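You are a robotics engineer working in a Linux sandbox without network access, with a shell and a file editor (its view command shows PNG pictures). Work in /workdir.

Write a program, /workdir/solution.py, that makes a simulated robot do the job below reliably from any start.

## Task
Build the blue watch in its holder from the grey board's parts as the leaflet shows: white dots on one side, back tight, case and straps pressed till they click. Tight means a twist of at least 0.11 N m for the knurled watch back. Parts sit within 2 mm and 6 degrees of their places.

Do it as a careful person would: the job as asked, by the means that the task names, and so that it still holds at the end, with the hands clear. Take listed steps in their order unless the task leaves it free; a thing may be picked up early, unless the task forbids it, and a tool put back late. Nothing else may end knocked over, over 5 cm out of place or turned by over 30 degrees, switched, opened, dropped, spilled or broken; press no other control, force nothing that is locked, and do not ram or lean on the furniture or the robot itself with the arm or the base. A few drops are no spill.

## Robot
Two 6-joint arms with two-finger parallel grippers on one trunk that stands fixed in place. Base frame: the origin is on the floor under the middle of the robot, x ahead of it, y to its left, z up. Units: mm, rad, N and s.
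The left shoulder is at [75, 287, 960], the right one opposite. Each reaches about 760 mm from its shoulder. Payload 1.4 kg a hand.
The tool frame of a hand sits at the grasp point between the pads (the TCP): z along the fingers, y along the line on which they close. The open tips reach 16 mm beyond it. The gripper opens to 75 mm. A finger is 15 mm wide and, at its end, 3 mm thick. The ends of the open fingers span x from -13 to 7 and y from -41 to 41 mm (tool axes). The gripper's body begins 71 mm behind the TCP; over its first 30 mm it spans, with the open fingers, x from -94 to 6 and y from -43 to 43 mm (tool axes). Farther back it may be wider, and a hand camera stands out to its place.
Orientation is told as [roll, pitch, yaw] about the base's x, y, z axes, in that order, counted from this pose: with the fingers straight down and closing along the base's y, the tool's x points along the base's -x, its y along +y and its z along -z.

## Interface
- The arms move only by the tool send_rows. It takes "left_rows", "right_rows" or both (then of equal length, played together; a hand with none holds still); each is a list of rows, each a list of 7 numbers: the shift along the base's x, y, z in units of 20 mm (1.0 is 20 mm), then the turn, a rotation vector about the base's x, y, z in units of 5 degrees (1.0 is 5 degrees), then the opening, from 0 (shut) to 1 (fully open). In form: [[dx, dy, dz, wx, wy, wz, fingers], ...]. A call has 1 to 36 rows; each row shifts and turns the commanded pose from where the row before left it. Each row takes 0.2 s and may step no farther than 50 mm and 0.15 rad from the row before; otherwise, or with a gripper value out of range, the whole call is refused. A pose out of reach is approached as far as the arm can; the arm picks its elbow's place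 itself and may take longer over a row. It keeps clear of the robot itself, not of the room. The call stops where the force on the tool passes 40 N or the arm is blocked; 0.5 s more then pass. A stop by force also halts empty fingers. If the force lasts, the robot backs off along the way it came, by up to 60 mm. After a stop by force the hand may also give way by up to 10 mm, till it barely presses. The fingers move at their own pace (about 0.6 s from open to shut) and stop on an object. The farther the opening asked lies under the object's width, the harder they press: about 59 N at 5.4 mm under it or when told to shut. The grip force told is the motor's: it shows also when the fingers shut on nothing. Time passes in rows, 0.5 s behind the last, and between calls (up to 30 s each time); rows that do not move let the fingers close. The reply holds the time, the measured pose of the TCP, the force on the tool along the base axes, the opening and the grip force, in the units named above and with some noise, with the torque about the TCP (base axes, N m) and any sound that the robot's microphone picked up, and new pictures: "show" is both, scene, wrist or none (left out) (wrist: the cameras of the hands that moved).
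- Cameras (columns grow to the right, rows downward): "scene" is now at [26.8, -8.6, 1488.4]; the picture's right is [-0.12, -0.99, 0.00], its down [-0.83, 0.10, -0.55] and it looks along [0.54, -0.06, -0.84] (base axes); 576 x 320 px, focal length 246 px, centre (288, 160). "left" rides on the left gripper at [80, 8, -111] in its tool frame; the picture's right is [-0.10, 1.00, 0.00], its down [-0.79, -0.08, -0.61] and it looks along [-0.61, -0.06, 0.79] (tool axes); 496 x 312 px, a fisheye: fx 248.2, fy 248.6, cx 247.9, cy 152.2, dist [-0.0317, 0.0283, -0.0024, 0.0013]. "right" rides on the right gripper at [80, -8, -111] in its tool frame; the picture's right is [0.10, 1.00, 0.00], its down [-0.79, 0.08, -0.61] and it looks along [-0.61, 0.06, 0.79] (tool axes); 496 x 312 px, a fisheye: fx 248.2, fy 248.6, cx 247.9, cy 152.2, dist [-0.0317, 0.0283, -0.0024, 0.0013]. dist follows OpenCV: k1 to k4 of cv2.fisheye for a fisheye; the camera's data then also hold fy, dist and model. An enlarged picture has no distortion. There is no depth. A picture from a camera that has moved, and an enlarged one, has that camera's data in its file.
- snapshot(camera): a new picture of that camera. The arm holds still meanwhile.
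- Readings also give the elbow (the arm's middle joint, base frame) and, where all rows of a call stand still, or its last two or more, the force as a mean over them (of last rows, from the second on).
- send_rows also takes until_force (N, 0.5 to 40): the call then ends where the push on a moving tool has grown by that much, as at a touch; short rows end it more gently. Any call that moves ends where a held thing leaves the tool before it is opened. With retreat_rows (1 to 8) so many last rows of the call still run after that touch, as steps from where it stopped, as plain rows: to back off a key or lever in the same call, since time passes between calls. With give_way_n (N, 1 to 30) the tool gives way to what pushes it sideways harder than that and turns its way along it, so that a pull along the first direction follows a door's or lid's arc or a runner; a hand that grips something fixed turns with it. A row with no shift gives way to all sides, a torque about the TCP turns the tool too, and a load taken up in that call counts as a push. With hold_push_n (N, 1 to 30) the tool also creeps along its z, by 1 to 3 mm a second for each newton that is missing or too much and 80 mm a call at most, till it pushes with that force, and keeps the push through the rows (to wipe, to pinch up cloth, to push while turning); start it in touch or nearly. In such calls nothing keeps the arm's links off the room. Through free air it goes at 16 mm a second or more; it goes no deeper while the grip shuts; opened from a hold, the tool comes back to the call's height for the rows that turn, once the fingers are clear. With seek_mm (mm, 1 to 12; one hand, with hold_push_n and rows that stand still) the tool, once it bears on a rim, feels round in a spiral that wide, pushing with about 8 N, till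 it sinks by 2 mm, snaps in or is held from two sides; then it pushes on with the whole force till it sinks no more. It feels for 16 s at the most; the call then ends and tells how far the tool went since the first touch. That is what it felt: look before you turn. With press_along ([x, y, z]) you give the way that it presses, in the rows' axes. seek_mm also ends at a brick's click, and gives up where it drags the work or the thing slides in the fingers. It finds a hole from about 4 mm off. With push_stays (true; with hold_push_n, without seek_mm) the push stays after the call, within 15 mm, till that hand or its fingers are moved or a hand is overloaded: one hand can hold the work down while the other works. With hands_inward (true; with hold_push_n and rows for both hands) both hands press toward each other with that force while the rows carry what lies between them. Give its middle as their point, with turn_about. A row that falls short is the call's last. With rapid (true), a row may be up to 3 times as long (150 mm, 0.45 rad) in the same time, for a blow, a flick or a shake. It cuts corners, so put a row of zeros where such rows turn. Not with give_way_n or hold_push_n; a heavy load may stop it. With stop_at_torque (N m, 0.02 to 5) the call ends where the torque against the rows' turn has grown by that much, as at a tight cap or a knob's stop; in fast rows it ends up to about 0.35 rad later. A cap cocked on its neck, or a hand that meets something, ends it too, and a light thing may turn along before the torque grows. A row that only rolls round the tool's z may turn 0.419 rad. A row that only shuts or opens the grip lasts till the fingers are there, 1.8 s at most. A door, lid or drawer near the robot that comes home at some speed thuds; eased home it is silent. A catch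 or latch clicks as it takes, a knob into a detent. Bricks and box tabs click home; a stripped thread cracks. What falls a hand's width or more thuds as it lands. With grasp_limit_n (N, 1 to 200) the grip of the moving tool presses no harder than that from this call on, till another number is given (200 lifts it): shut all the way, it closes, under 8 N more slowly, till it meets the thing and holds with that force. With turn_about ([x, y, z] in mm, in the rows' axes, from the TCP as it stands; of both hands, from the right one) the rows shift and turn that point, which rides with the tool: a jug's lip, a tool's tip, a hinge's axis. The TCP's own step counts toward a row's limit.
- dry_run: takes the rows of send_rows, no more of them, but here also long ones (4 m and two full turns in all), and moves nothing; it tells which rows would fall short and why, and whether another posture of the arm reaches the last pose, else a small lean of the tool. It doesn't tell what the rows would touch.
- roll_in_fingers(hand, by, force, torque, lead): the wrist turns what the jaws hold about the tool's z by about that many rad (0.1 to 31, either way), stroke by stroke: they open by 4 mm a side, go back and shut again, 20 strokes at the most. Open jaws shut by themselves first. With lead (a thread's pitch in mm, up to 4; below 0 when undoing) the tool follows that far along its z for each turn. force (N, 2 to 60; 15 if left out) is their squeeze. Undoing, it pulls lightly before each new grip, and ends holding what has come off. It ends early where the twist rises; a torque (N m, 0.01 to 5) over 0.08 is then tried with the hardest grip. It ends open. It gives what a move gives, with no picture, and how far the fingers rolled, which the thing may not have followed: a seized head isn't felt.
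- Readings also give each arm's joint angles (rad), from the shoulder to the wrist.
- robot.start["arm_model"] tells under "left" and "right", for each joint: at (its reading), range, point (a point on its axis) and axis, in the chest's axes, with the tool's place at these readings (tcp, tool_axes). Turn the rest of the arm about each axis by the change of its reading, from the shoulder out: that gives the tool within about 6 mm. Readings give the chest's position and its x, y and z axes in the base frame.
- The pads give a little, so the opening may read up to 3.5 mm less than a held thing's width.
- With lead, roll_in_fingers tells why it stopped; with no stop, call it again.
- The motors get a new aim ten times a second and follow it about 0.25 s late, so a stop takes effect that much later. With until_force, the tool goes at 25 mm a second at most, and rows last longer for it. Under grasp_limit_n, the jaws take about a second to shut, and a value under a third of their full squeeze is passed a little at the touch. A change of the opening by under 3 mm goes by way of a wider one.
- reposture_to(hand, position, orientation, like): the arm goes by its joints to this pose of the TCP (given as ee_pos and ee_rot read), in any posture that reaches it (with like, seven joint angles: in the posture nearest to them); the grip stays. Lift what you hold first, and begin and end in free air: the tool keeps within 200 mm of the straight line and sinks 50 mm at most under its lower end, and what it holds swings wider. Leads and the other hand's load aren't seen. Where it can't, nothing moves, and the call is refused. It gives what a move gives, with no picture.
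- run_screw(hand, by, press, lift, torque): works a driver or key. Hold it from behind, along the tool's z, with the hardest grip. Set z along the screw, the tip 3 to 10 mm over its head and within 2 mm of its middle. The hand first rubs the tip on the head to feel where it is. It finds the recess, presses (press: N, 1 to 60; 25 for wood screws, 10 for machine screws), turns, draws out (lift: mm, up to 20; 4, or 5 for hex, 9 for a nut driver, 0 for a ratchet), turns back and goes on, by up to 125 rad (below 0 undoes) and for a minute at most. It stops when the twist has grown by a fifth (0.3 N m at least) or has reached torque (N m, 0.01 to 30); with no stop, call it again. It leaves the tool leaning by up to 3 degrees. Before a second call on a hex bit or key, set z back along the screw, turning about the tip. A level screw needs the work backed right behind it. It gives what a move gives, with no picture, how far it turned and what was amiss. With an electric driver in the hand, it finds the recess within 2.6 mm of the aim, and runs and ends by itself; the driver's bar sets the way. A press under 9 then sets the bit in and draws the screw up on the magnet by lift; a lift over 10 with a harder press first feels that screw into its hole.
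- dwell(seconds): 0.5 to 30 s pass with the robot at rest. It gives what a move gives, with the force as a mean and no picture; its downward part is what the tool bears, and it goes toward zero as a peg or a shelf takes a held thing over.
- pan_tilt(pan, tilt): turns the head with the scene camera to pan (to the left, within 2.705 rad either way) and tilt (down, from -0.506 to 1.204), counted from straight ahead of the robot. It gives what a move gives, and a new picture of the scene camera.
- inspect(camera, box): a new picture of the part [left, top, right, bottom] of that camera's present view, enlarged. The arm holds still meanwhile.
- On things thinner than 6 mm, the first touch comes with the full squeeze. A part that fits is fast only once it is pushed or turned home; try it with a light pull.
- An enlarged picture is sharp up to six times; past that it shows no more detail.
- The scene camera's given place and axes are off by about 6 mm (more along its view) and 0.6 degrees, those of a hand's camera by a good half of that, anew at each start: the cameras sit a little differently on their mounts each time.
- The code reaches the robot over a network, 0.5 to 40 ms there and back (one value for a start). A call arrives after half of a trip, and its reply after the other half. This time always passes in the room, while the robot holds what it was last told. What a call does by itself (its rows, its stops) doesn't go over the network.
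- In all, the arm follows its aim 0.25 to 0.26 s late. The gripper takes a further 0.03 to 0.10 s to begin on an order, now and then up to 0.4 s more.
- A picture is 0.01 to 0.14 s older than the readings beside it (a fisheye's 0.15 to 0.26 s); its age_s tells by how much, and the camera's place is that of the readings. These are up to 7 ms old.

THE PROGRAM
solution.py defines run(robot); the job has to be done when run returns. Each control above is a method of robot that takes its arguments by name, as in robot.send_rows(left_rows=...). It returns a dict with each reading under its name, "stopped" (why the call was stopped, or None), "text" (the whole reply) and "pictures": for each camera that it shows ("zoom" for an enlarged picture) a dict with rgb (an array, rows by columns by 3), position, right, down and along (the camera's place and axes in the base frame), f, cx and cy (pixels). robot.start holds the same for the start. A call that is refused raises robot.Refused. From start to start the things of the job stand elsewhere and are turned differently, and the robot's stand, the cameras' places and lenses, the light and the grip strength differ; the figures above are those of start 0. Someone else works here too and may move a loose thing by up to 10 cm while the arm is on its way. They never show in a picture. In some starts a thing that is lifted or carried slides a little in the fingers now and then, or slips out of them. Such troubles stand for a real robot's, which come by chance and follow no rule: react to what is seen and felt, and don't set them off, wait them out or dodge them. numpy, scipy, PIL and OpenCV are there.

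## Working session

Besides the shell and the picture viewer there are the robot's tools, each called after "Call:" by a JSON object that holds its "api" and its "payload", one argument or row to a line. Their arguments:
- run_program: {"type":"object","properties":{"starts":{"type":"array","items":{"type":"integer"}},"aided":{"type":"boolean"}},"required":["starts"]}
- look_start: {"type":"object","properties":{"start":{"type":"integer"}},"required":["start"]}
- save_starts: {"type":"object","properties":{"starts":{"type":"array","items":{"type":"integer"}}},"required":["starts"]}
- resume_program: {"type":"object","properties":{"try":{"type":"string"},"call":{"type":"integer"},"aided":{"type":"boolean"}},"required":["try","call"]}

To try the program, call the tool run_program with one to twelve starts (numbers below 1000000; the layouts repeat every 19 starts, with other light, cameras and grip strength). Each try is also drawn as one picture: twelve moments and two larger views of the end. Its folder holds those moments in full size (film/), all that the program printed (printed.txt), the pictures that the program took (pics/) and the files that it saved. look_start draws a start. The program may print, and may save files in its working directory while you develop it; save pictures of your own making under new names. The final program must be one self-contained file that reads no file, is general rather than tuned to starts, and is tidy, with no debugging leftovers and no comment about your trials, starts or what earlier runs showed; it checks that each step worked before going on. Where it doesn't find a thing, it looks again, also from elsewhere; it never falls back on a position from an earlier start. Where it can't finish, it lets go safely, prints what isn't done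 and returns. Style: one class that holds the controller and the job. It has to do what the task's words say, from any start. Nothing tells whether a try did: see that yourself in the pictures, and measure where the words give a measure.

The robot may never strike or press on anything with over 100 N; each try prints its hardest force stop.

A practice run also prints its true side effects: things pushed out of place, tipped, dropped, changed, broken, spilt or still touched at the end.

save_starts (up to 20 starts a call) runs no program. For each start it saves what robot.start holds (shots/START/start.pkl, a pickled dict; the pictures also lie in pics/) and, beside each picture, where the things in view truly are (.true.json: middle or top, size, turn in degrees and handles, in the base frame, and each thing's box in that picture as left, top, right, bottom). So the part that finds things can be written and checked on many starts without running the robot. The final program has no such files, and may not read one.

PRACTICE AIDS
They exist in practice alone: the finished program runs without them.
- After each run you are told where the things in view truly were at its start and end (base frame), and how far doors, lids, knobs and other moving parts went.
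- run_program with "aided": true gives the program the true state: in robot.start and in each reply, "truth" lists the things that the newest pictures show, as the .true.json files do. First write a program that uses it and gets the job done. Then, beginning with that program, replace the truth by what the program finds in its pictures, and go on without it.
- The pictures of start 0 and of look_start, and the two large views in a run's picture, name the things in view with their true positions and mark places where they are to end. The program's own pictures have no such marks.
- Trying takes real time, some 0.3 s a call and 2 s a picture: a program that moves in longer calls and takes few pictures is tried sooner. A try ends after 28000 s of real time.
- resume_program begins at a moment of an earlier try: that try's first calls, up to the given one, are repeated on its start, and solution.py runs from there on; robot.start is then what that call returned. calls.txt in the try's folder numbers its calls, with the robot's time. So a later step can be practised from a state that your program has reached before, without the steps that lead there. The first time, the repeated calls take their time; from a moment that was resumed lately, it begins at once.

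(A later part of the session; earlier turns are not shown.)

View /workdir/tmp/all_scene_0.png

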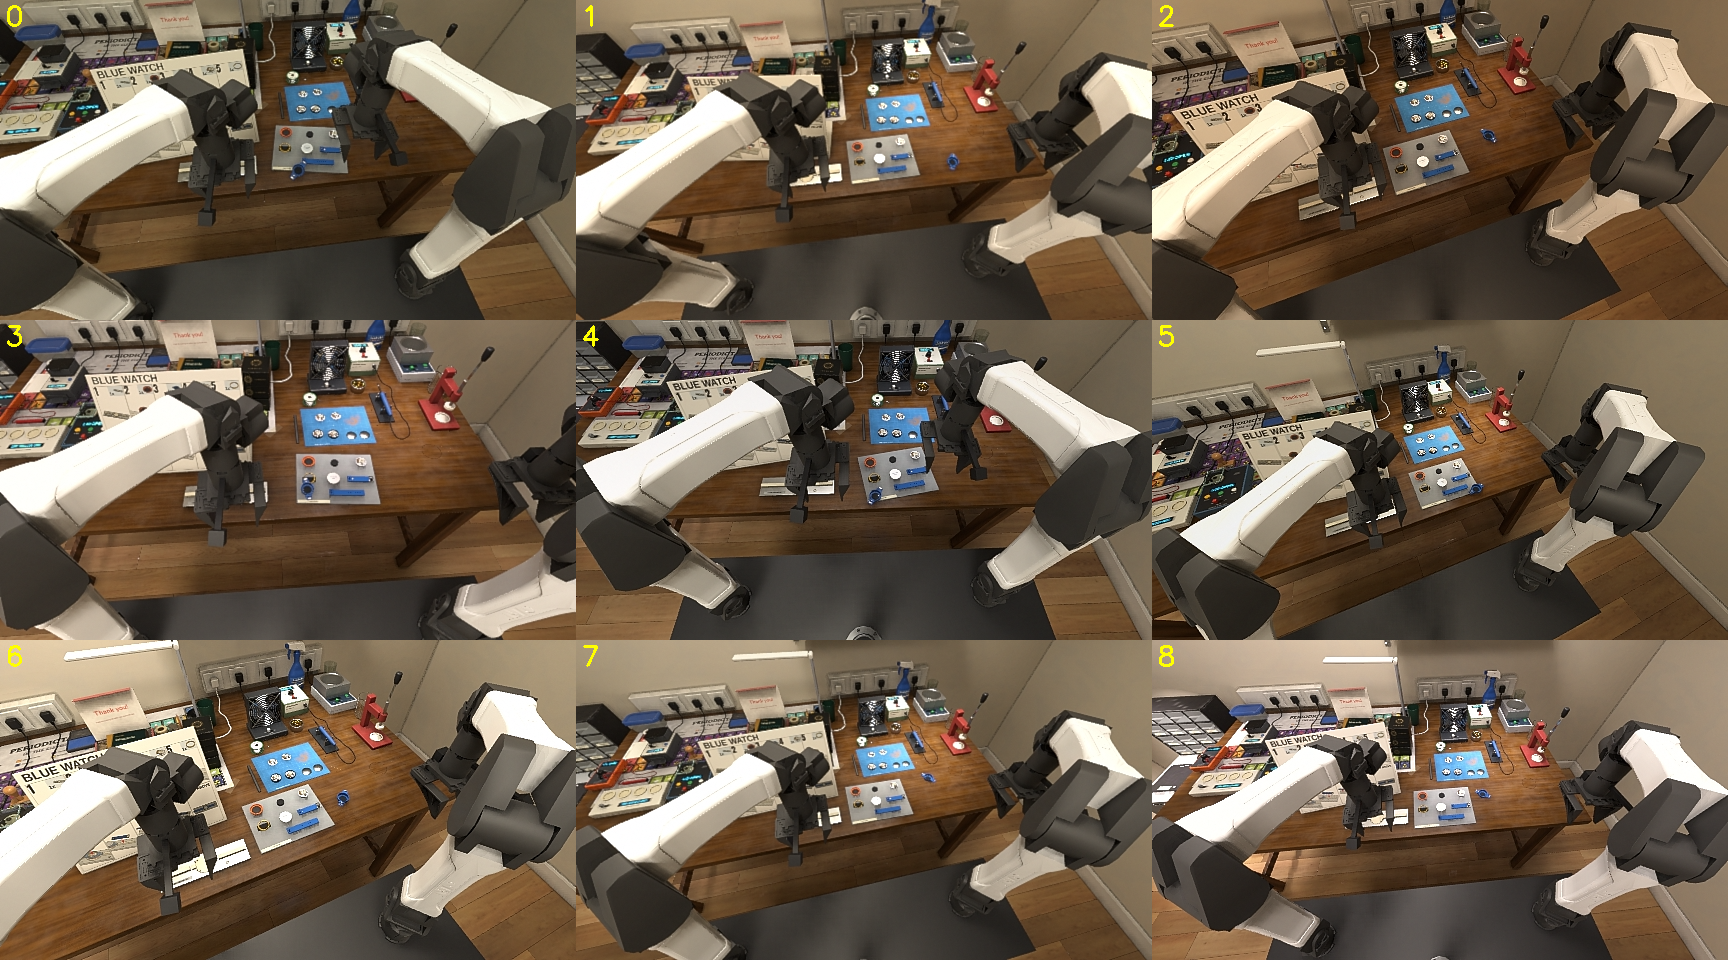

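View /workdir/tmp/all_scene_1.png

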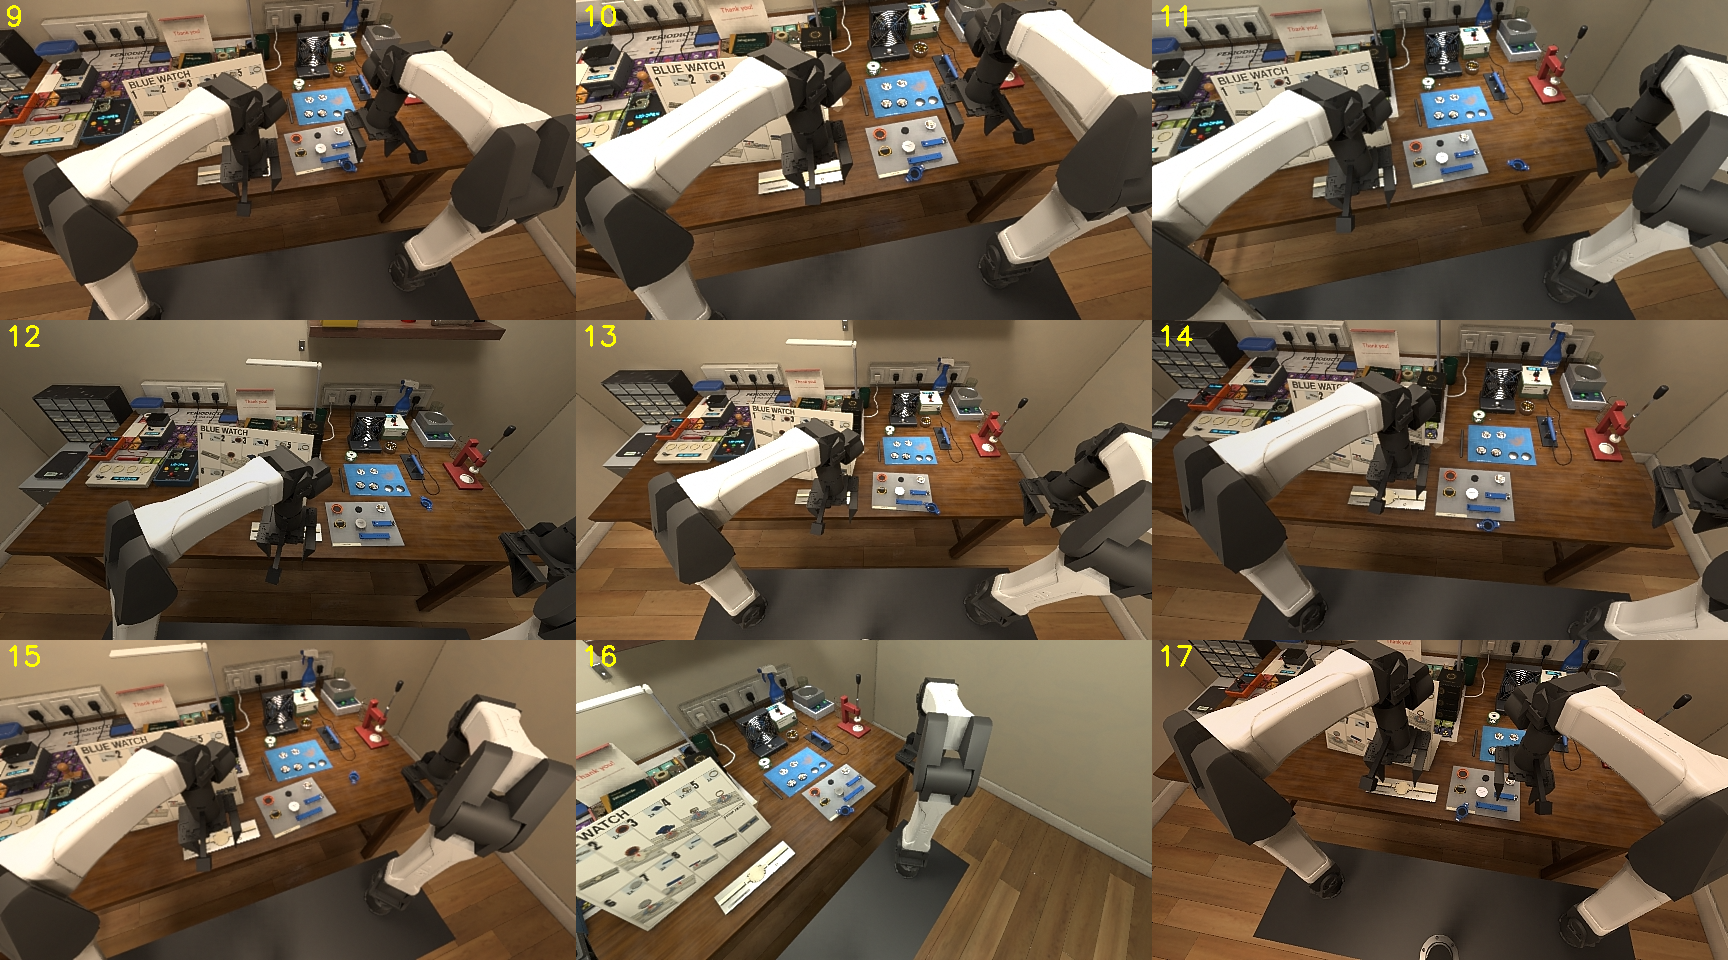

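```bash
cd /workdir; cat > solution.py <<'EOF'
import numpy as np, cv2
def save(name, pic):
    cv2.imwrite(name, pic['rgb'][:, :, ::-1])
def proj(p, P):
    d = np.array(P, float) - p['position']
    return np.array([p['cx'] + p['f'] * d @ p['right'] / (d @ p['along']), p['cy'] + p['f'] * d @ p['down'] / (d @ p['along'])])
def run(robot):
    s = robot.start
    print([a for a in dir(robot) if not a.startswith('_')])
    l = np.array([200, 520, 1020]) - np.array(s['left_ee_pos'])
    r = np.array([200, -500, 1020]) - np.array(s['right_ee_pos'])
    n = 12
    o = robot.send_rows(left_rows=[[*(l / 20 / n), 0, 0, 0, 1]] * n, right_rows=[[*(r / 20 / n), 0, 0, 0, 1]] * n, show='none')
    print(o['text'])
    o = robot.pan_tilt(pan=0.35, tilt=0.85)
    print(o['text'])
    p = o['pictures']['scene']
    c = proj(p, [596, 244, 913])
    print(c)
    o = robot.inspect(camera='scene', box=[int(c[0] - 100), int(c[1] - 70), int(c[0] + 100), int(c[1] + 70)])
    print(o['text'])
    print({k: (v if k != 'rgb' else v.shape) for k, v in o['pictures']['zoom'].items()})
    for dy in (-55, -5):
        for dx in (-90, -30, 25):
            o = robot.inspect(camera='scene', box=[int(c[0] + dx), int(c[1] + dy), int(c[0] + dx + 70), int(c[1] + dy + 65)])
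    o = robot.pan_tilt(pan=0.0, tilt=1.05)
    p = o['pictures']['scene']
    for P in ([455, -125, 790], [410, 160, 800], [477, -375, 786]):
        c = proj(p, P)
        o = robot.inspect(camera='scene', box=[int(c[0] - 48), int(c[1] - 30), int(c[0] + 48), int(c[1] + 30)])
        print({k: (v if k != 'rgb' else v.shape) for k, v in o['pictures']['zoom'].items()})
EOF
```

```text
(no output)
```

Call:
{"api": "run_program", "payload": {
  "starts": [2]
}}

```text
start 2: the program ran to its end; ended at 6 s after 13 calls; force stops 0; side effects: none; picture: runs/002_start2/film.png
truly, at the start (base frame, mm): orange bezel middle [510.0, -40.0, 797.0], turned -90.0 degrees; round display board middle [510.0, -210.0, 798.0], turned -90.0 degrees; yellow retaining ring middle [443.0, -40.0, 797.0], turned -90.0 degrees; blue watch case middle [477.0, -375.0, 786.0], turned -160.0 degrees; knurled watch back middle [443.0, -115.0, 798.0], turned -90.0 degrees; buckle strap middle [443.0, -199.0, 797.0], turned -90.0 degrees; holed strap middle [393.0, -152.0, 797.0], turned 90.0 degrees; watch holder middle [410.0, 160.0, 793.0], turned -90.0 degrees; watch kit board middle [455.0, -125.0, 787.0], turned -90.0 degrees; watch leaflet middle [596.0, 244.0, 913.0], turned -87.0 degrees
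truly, at the end (base frame, mm): orange bezel middle [510.0, -40.0, 797.0], turned -90.0 degrees; round display board middle [510.0, -210.0, 798.0], turned -90.0 degrees; yellow retaining ring middle [443.0, -40.0, 797.0], turned -90.0 degrees; blue watch case middle [477.0, -375.0, 786.0], turned -160.0 degrees; knurled watch back middle [443.0, -115.0, 798.0], turned -90.0 degrees; buckle strap middle [443.0, -199.0, 797.0], turned -90.0 degrees; holed strap middle [393.0, -152.0, 797.0], turned 90.0 degrees
t_grasp_force: 0.1
left_joint angles: [-0.871, 0.061, 0.0, 1.599, 1.47, 1.571, -0.873]
left_elbow: [82.4, 327.9, 1222.0]
right_ee_pos: [201.1, -500.3, 1017.8]
right_ee_rot: [-0.011, 0.009, -0.009]
right_wrist_force: [0.9, -0.1, -0.5]
right_ft_torque: [0.02, -0.01, -0.03]
right_width: 75.0
right_grasp_force: 0.0
right_joint angles: [-0.817, 0.01, 0.0, 1.669, 1.461, 1.585, -0.808]
right_elbow: [76.2, -315.5, 1225.1]
left joints allow a turn about the tool's z of: [1.047, -3.142]
right joints allow a turn about the tool's z of: [3.142, -1.222]
chest position: [0.0, 0.0, 959.8]
chest axes: [[1.0, 0.0, 0.0], [0.0, 1.0, 0.0], [0.0, 0.0, 1.0]]
head pan, tilt: [-0.34, 1.009]
t: 4.5
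left_ee_pos: [201.8, 521.1, 1020.8]
left_ee_rot: [0.011, -0.009, -0.002]
left_wrist_force: [-0.7, -1.0, -1.6]
left_ft_torque: [0.02, 0.01, 0.04]
left_width: 74.9
left_grasp_force: 0.2
left_joint angles: [-0.873, 0.061, 0.0, 1.599, 1.468, 1.571, -0.873]
left_elbow: [82.4, 327.9, 1222.0]
right_ee_pos: [201.1, -500.3, 1017.7]
right_ee_rot: [-0.011, 0.009, -0.009]
right_wrist_force: [1.8, -1.1, 0.8]
right_ft_torque: [-0.02, 0.0, -0.03]
right_width: 75.0
right_grasp_force: 0.1
right_joint angles: [-0.817, 0.01, 0.0, 1.669, 1.461, 1.585, -0.808]
right_elbow: [76.2, -315.5, 1225.1]
chest position: [0.0, 0.0, 959.8]
chest axes: [[1.0, 0.0, 0.0], [0.0, 1.0, 0.0], [0.0, 0.0, 1.0]]
head pan, tilt: [0.353, 0.85]
[285.74065357 140.14904439]
2.29 times; it has an f, cx and cy of its own
{'position': array([  31. ,   28.3, 1499.5]), 'right': array([ 0.3449, -0.9387,  0.    ]), 'down': array([-0.7052, -0.2591, -0.6599]), 'along': array([ 0.6194,  0.2276, -0.7513]), 'f': 565.8, 'cx': 294.9, 'cy': 205.7, 'age_s': 0.031, 'rgb': (320, 576, 3)}
{'position': array([  23.4,   -0. , 1484.3]), 'right': array([ 0., -1.,  0.]), 'down': array([-0.8675,  0.    , -0.4974]), 'along': array([ 0.4974,  0.    , -0.8675]), 'f': 1320.2, 'cx': 90.7, 'cy': 208.0, 'age_s': 0.053, 'rgb': (320, 576, 3)}
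{'position': array([  23.4,   -0. , 1484.3]), 'right': array([-1.e-04, -1.e+00,  0.e+00]), 'down': array([-8.676e-01,  1.000e-04, -4.973e-01]), 'along': array([ 0.4973,  0.    , -0.8676]), 'f': 1320.2, 'cx': 560.0, 'cy': 154.7, 'age_s': 0.037, 'rgb': (320, 576, 3)}
{'position': array([  23.4,   -0. , 1484.3]), 'right': array([-1.e-04, -1.e+00,  0.e+00]), 'down': array([-8.676e-01,  1.000e-04, -4.973e-01]), 'along': array([ 0.4973,  0.    , -0.8676]), 'f': 1320.2, 'cx': -304.0, 'cy': 234.7, 'age_s': 0.043, 'rgb': (320, 576, 3)}
```

```bash
cd /workdir; ls -R runs/002_start2; cat runs/002_start2/calls.txt; head -5 runs/002_start2/printed.txt
```

```text
runs/002_start2:
calls.txt
film
film.png
pics
printed.txt
solution.py

runs/002_start2/film:
00_0s.png
01_0s.png
02_4s.png
03_4s.png
04_4s.png
05_4s.png
06_6s.png
07_6s.png
08_6s.png
09_6s.png
10_6s.png
11_6s.png

runs/002_start2/pics:
000_left.json
000_left.png
000_right.json
000_right.png
000_scene.json
000_scene.png
002_scene.json
002_scene.png
003_zoom.json
003_zoom.png
004_zoom.json
004_zoom.png
005_zoom.json
005_zoom.png
006_zoom.json
006_zoom.png
007_zoom.json
007_zoom.png
008_zoom.json
008_zoom.png
009_zoom.json
009_zoom.png
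010_scene.json
010_scene.png
011_zoom.json
011_zoom.png
012_zoom.json
012_zoom.png
013_zoom.json
013_zoom.png
1 3.0 s send_rows
2 4.5 s pan_tilt
3 4.5 s inspect
4 4.5 s inspect
5 4.6 s inspect
6 4.6 s inspect
7 4.7 s inspect
8 4.7 s inspect
9 4.8 s inspect
10 6.0 s pan_tilt
11 6.1 s inspect
12 6.1 s inspect
13 6.2 s inspect
['Refused', 'start']
t: 3.0
left_ee_pos: [201.7, 520.9, 1020.8]
left_ee_rot: [0.009, -0.009, -0.002]
left_wrist_force: [-1.0, -2.3, -1.3]
```

```bash
cd /workdir; cat > mont.py <<'EOF'
import sys, cv2, numpy as np
# usage: mont.py out cols scale files...
out, cols, sc = sys.argv[1], int(sys.argv[2]), float(sys.argv[3])
ims = []
for f in sys.argv[4:]:
    im = cv2.imread(f)
    im = cv2.resize(im, None, fx=sc, fy=sc, interpolation=cv2.INTER_CUBIC if sc > 1 else cv2.INTER_AREA)
    cv2.putText(im, f.split('/')[-1][:-4], (3, 12), 0, 0.45, (0, 255, 255), 1)
    ims.append(im)
H = max(i.shape[0] for i in ims); W = max(i.shape[1] for i in ims)
ims = [cv2.copyMakeBorder(i, 0, H - i.shape[0], 0, W - i.shape[1], 0) for i in ims]
while len(ims) % cols: ims.append(ims[0] * 0)
cv2.imwrite(out, np.vstack([np.hstack(ims[i:i + cols]) for i in range(0, len(ims), cols)]))
EOF
p=runs/002_start2/pics; python3 mont.py tmp/m.png 3 1 $p/00[4-9]_zoom.png; python3 mont.py tmp/m2.png 2 1.5 $p/003_zoom.png $p/01[1-3]_zoom.png
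```

```text
(no output)
```

View /workdir/tmp/m.png

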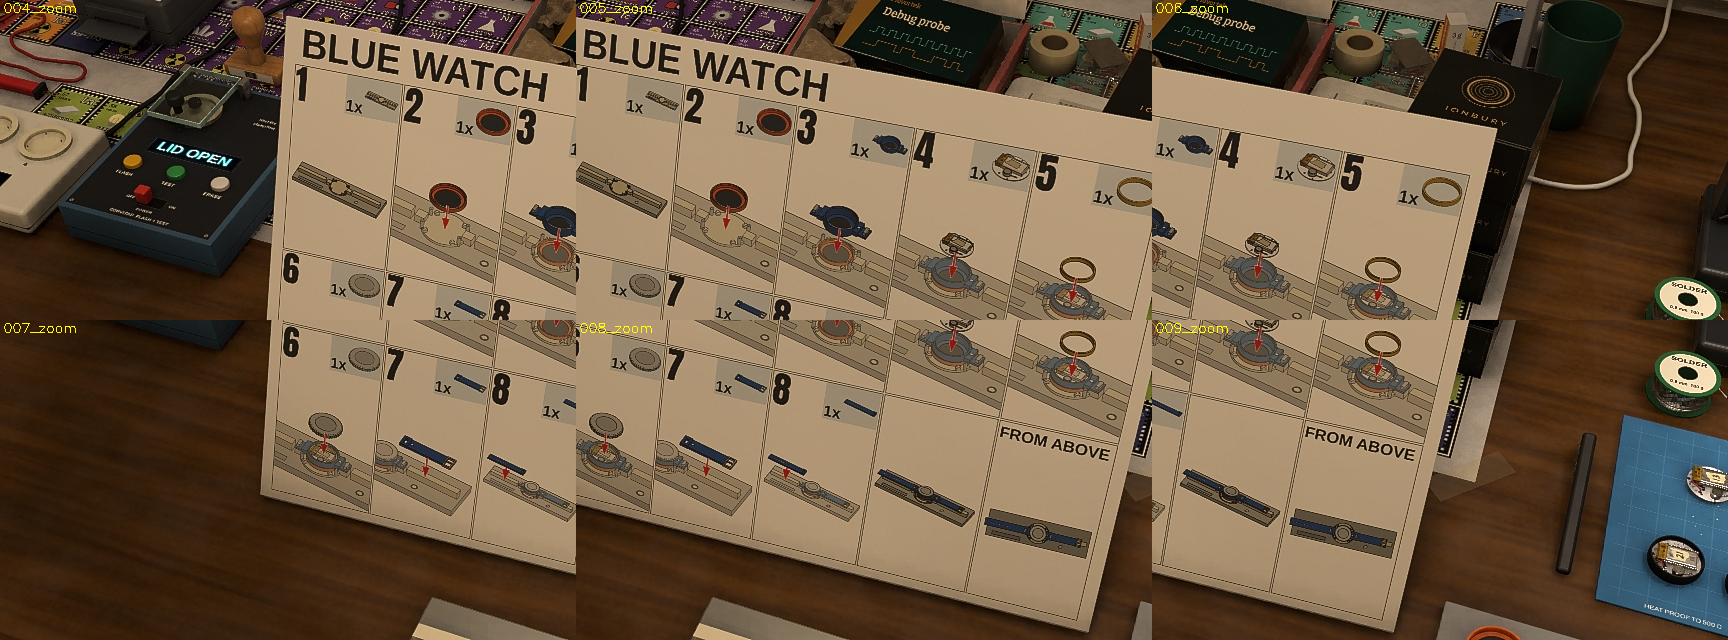

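View /workdir/tmp/m2.png

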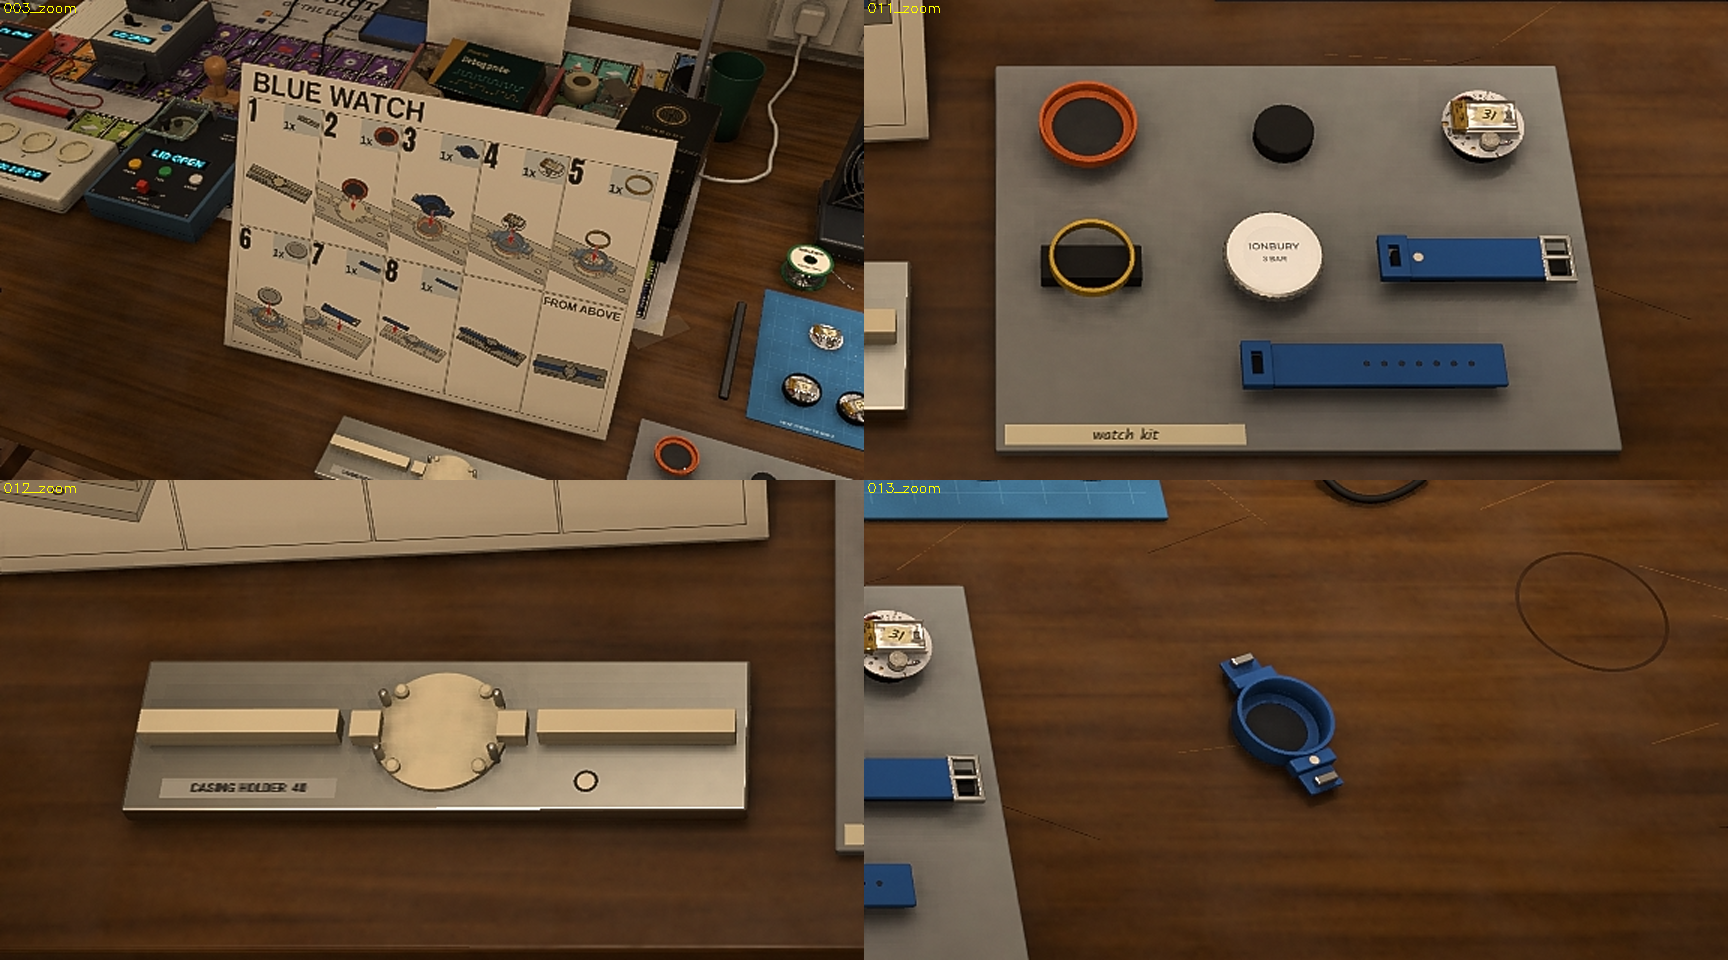

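```bash
cd /workdir
cat > explib.py <<'EOF'
import numpy as np, cv2, os, json, pickle
from scipy.spatial.transform import Rotation as Rot
R0 = np.diag([-1., 1, -1])
def rpy2R(r): return Rot.from_euler('xyz', r).as_matrix() @ R0
def toolR(yaw, pitch=0., roll=0.):
    return Rot.from_euler('xyz', np.radians([roll, pitch, yaw])).as_matrix() @ R0
def proj(p, P):
    d = np.array(P, float) - p['position']
    x, y, z = d @ p['right'], d @ p['down'], d @ p['along']
    if p.get('model') == 'fisheye':
        r = np.hypot(x, y); th = np.arctan2(r, z); k = p['dist']
        td = th * (1 + k[0] * th**2 + k[1] * th**4 + k[2] * th**6 + k[3] * th**8)
        return np.array([p['cx'] + p['f'] * td * x / r, p['cy'] + p['fy'] * td * y / r])
    return np.array([p['cx'] + p['f'] * x / z, p['cy'] + p['f'] * y / z])
class X:
    def __init__(s, robot):
        s.r = robot; s.o = robot.start; s.op = {h: s.o[h + '_width'] / 75 for h in ('left', 'right')}
        s.op = {h: min(1, v + .002) for h, v in s.op.items()}
        s.log = []
    def pose(s, h): return np.array(s.o[h + '_ee_pos']), rpy2R(s.o[h + '_ee_rot'])
    def brief(s, h, tag=''):
        o = s.o
        print(tag, 't', o['t'], h, o[h + '_ee_pos'], np.round(np.degrees(o[h + '_ee_rot']), 1), 'F', o[h + '_wrist_force'], 'T', o[h + '_ft_torque'], 'w', o[h + '_width'], o[h + '_grasp_force'], 'q', o[h + '_joint angles'], o['stopped'] or '')
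    def rows(s, h, rows, **kw):
        kw.setdefault('show', 'none')
        s.o = s.r.send_rows(**{h + '_rows': [[float(v) for v in r] for r in rows]}, **kw)
        return s.o
    def rel(s, h, d, w=(0, 0, 0), op=None, step=30, n=None, **kw):
        if op is not None: s.op[h] = op
        d = np.array(d, float); w = np.array(w, float)
        n = n or int(max(1, np.ceil(np.linalg.norm(d) / step), np.ceil(np.linalg.norm(w) / 0.13)))
        return s.rows(h, [[*(d / 20 / n), *(np.degrees(w) / 5 / n), s.op[h]]] * n, **kw)
    def go(s, h, P, R=None, op=None, **kw):
        p, r = s.pose(h)
        w = Rot.from_matrix(R @ r.T).as_rotvec() if R is not None else np.zeros(3)
        return s.rel(h, np.array(P) - p, w, op, **kw)
    def keep(s, o, tag):
        for c, p in o['pictures'].items():
            s.log.append(dict(tag=tag, cam=c, pic=p, o={k: v for k, v in o.items() if k != 'pictures'}))
    def snap(s, cam, tag=''):
        o = s.r.snapshot(camera=cam); s.keep(o, tag); return o['pictures'][cam]
    def zoom(s, cam, c, w, tag=''):
        W, H = (576, 320) if cam == 'scene' else (496, 312)
        h = w * H / W
        l = float(np.clip(c[0] - w / 2, 0, W - w)); t = float(np.clip(c[1] - h / 2, 0, H - h))
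        o = s.r.inspect(camera=cam, box=[l, t, l + w, t + h]); s.keep(o, tag); return o['pictures']['zoom']
    def dump(s, name='log.pkl'): pickle.dump(s.log, open(name, 'wb'))
EOF
cat > e1.py <<'EOF'
def run(robot):
    print(os.getcwd(), os.path.exists('/workdir/explib.py'))
    x = X(robot)
    x.go('left', [330, 160, 900], toolR(0)); x.brief('left')
    x.go('right', [400, -250, 900], toolR(0)); x.brief('right')
    H = np.array([410, 160, 798.])
    x.go('left', [410, 160, 850], toolR(0)); x.brief('left')
    p = x.snap('left', 'holder0'); print(x.o.keys())
    z = x.zoom('left', proj(p, H), 130, 'holder0'); print({k: v for k, v in z.items() if k != 'rgb'}, {k: v for k, v in p.items() if k != 'rgb'})
    x.go('left', [410, 160, 850], toolR(-90)); x.brief('left')
    p = x.snap('left', 'holder90')
    z = x.zoom('left', proj(p, H), 130, 'holder90')
    x.go('left', [330, 300, 900], toolR(-90)); x.brief('left')
    for n, P in dict(bezel=[510, -40, 797], disp=[510, -210, 798], ring=[443, -40, 797], back=[443, -115, 798], buckle=[443, -175, 797], holed=[393, -115, 797], case=[477, -375, 786]).items():
        x.go('right', np.array(P) + [0, 0, 40], toolR(0)); x.brief('right', n)
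        p = x.snap('right', n)
        x.zoom('right', proj(p, P), 130, n)
    x.dump()
EOF
cat explib.py e1.py > solution.py
```

```text
(no output)
```

Call:
{"api": "run_program", "payload": {
  "starts": [2]
}}

```text
start 2: the program ran to its end; ended at 23 s after 30 calls; force stops 0; side effects: none; picture: runs/003_start2/film.png
truly, at the start (base frame, mm): orange bezel middle [510.0, -40.0, 797.0], turned -90.0 degrees; round display board middle [510.0, -210.0, 798.0], turned -90.0 degrees; yellow retaining ring middle [443.0, -40.0, 797.0], turned -90.0 degrees; blue watch case middle [477.0, -375.0, 786.0], turned -160.0 degrees; knurled watch back middle [443.0, -115.0, 798.0], turned -90.0 degrees; buckle strap middle [443.0, -199.0, 797.0], turned -90.0 degrees; holed strap middle [393.0, -152.0, 797.0], turned 90.0 degrees; watch holder middle [410.0, 160.0, 793.0], turned -90.0 degrees; watch kit board middle [455.0, -125.0, 787.0], turned -90.0 degrees; watch leaflet middle [596.0, 244.0, 913.0], turned -87.0 degrees
truly, at the end (base frame, mm): orange bezel middle [510.0, -40.0, 797.0], turned -90.0 degrees; round display board middle [510.0, -210.0, 798.0], turned -90.0 degrees; yellow retaining ring middle [443.0, -40.0, 797.0], turned -90.0 degrees; blue watch case middle [477.0, -375.0, 786.0], turned -160.0 degrees; knurled watch back middle [443.0, -115.0, 798.0], turned -90.0 degrees; buckle strap middle [443.0, -199.0, 797.0], turned -90.0 degrees; holed strap middle [393.0, -152.0, 797.0], turned 90.0 degrees; smudged case back middle [630.0, -318.0, 785.0], turned -90.0 degrees; case back middle [630.0, -270.0, 785.0], turned -90.0 degrees; watch holder middle [410.0, 160.0, 793.0], turned -90.0 degrees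; circuit board middle [635.0, -205.0, 790.0], turned -55.0 degrees; open watch head middle [635.0, -205.0, 789.0], turned -90.0 degrees; watch kit board middle [455.0, -125.0, 787.0], turned -90.0 degrees; watch leaflet middle [596.0, 244.0, 913.0], turned -87.0 degrees; soldering mat middle [685.0, -225.0, 782.0], turned -90.0 degrees; soldering iron middle [775.0, -415.0, 822.0], turned 0.0 degrees
] T [-0.02, 0.01, 0.04] w 74.9 0.0 q [0.347, 0.648, 0.0, 1.494, 1.005, 1.571, 0.349] 
dict_keys(['stopped', 'text', 't', 'left_ee_pos', 'left_ee_rot', 'left_wrist_force', 'left_ft_torque', 'left_width', 'left_grasp_force', 'left_joint angles', 'left_elbow', 'right_ee_pos', 'right_ee_rot', 'right_wrist_force', 'right_ft_torque', 'right_width', 'right_grasp_force', 'right_joint angles', 'right_elbow', "left joints allow a turn about the tool's z of", 'chest position', 'chest axes', 'head pan, tilt', 'pictures'])
{'position': array([327.5, 166.4, 958.2]), 'right': array([0.0954, 0.9954, 0.0019]), 'down': array([ 0.7895, -0.0768,  0.6089]), 'along': array([ 0.6063, -0.0566, -0.7932]), 'f': 882.8, 'cx': 241.1, 'cy': 416.0, 'age_s': 0.242} {'position': array([327.5, 166.4, 958.2]), 'right': array([0.0954, 0.9954, 0.0019]), 'down': array([ 0.7896, -0.0768,  0.6088]), 'along': array([ 0.6062, -0.0566, -0.7933]), 'f': 248.2, 'cx': 247.9, 'cy': 152.2, 'fy': 248.6, 'dist': array([-0.0317,  0.0283, -0.0024,  0.0013]), 'model': 'fisheye', 'age_s': 0.235}
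 t 8.9 left [410.8, 161.6, 844.4] [ -0.9   0.8 -89.9] F [1.0, -0.4, -0.4] T [-0.04, 0.01, 0.0] w 74.9 0.0 q [0.482, 0.59, 0.0, 1.611, 0.962, 1.576, -1.089] 
 t 10.7 left [333.8, 299.8, 902.1] [  0.7   0.  -90.3] F [0.6, -0.5, 0.4] T [0.01, -0.01, 0.01] w 74.9 0.1 q [0.161, 0.058, 0.0, 2.08, 0.99, 1.573, -1.414] 
bezel t 12.8 right [486.2, -85.2, 849.2] [ 0.   0.7 -0.3] F [0.3, -0.6, 0.1] T [-0.02, -0.05, 0.01] w 75.0 0.1 q [0.426, 1.288, 0.0, 0.302, 1.562, 1.566, 0.431] 
disp t 14.5 right [516.9, -207.3, 840.3] [ 0.3 -1.6 -0.2] F [-4.3, -0.1, -0.5] T [-0.01, 0.01, 0.0] w 75.0 0.1 q [0.182, 1.061, 0.0, 0.778, 1.272, 1.571, 0.185] 
ring t 16.6 right [440.0, -41.1, 838.1] [0.2 0.1 0.5] F [-3.3, -2.5, -0.6] T [0.04, 0.0, 0.02] w 75.0 0.0 q [0.548, 1.023, 0.0, 0.866, 1.253, 1.567, 0.539] 
back t 17.8 right [440.6, -112.9, 831.8] [-0.4  0.8 -0.3] F [2.2, 1.7, 0.9] T [-0.02, 0.02, -0.04] w 75.0 0.1 q [0.415, 0.874, 0.0, 1.169, 1.115, 1.571, 0.421] 
buckle t 19.0 right [442.6, -177.5, 834.9] [-0.3  0.5 -0.4] F [2.7, 1.6, -0.5] T [-0.02, 0.02, -0.05] w 75.0 0.1 q [0.279, 0.777, 0.0, 1.33, 1.045, 1.573, 0.286] 
holed t 20.3 right [394.9, -117.4, 836.9] [ 0.1 -0.2  0.7] F [-0.5, 0.2, -0.4] T [0.04, 0.0, 0.01] w 75.0 0.0 q [0.45, 0.67, 0.0, 1.504, 0.963, 1.571, 0.44] 
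case t 22.9 right [475.5, -372.0, 833.5] [-0.1 -0.9 -0.7] F [-4.0, 1.2, -0.3] T [-0.02, -0.02, 0.02] w 75.0 0.0 q [-0.157, 0.841, 0.0, 1.218, 1.068, 1.571, -0.143]
```

```bash
cd /workdir; head -2 runs/003_start2/printed.txt; ls runs/003_start2 runs/003_start2/pics | tr '\n' ' '; p=runs/003_start2/pics; python3 mont.py tmp/m.png 3 1.15 $(ls $p/*_left.png $p/*_right.png | sort | tail -n +3);  python3 mont.py tmp/m2.png 3 1.15 $p/*_zoom.png
```

```text
/workdir/runs/003_start2 True
 t 1.8 left [331.4, 160.1, 903.6] [ 0.  -0.8  0. ] F [0.1, -0.8, 0.6] T [0.03, 0.04, 0.04] w 74.9 0.1 q [0.421, 0.304, 0.0, 1.777, 1.047, 1.576, 0.421] 
runs/003_start2: calls.txt film film.png log.pkl pics printed.txt solution.py  runs/003_start2/pics: 000_left.json 000_left.png 000_right.json 000_right.png 000_scene.json 000_scene.png 005_left.json 005_left.png 006_zoom.json 006_zoom.png 008_left.json 008_left.png 009_zoom.json 009_zoom.png 013_right.json 013_right.png 014_zoom.json 014_zoom.png 016_right.json 016_right.png 017_zoom.json 017_zoom.png 020_right.json 020_right.png 021_zoom.json 021_zoom.png 023_right.json 023_right.png 024_zoom.json 024_zoom.png 026_right.json 026_right.png 027_zoom.json 027_zoom.png 029_right.json 029_right.png 030_zoom.json 030_zoom.png 033_right.json 033_right.png 034_zoom.json 034_zoom.png 
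```

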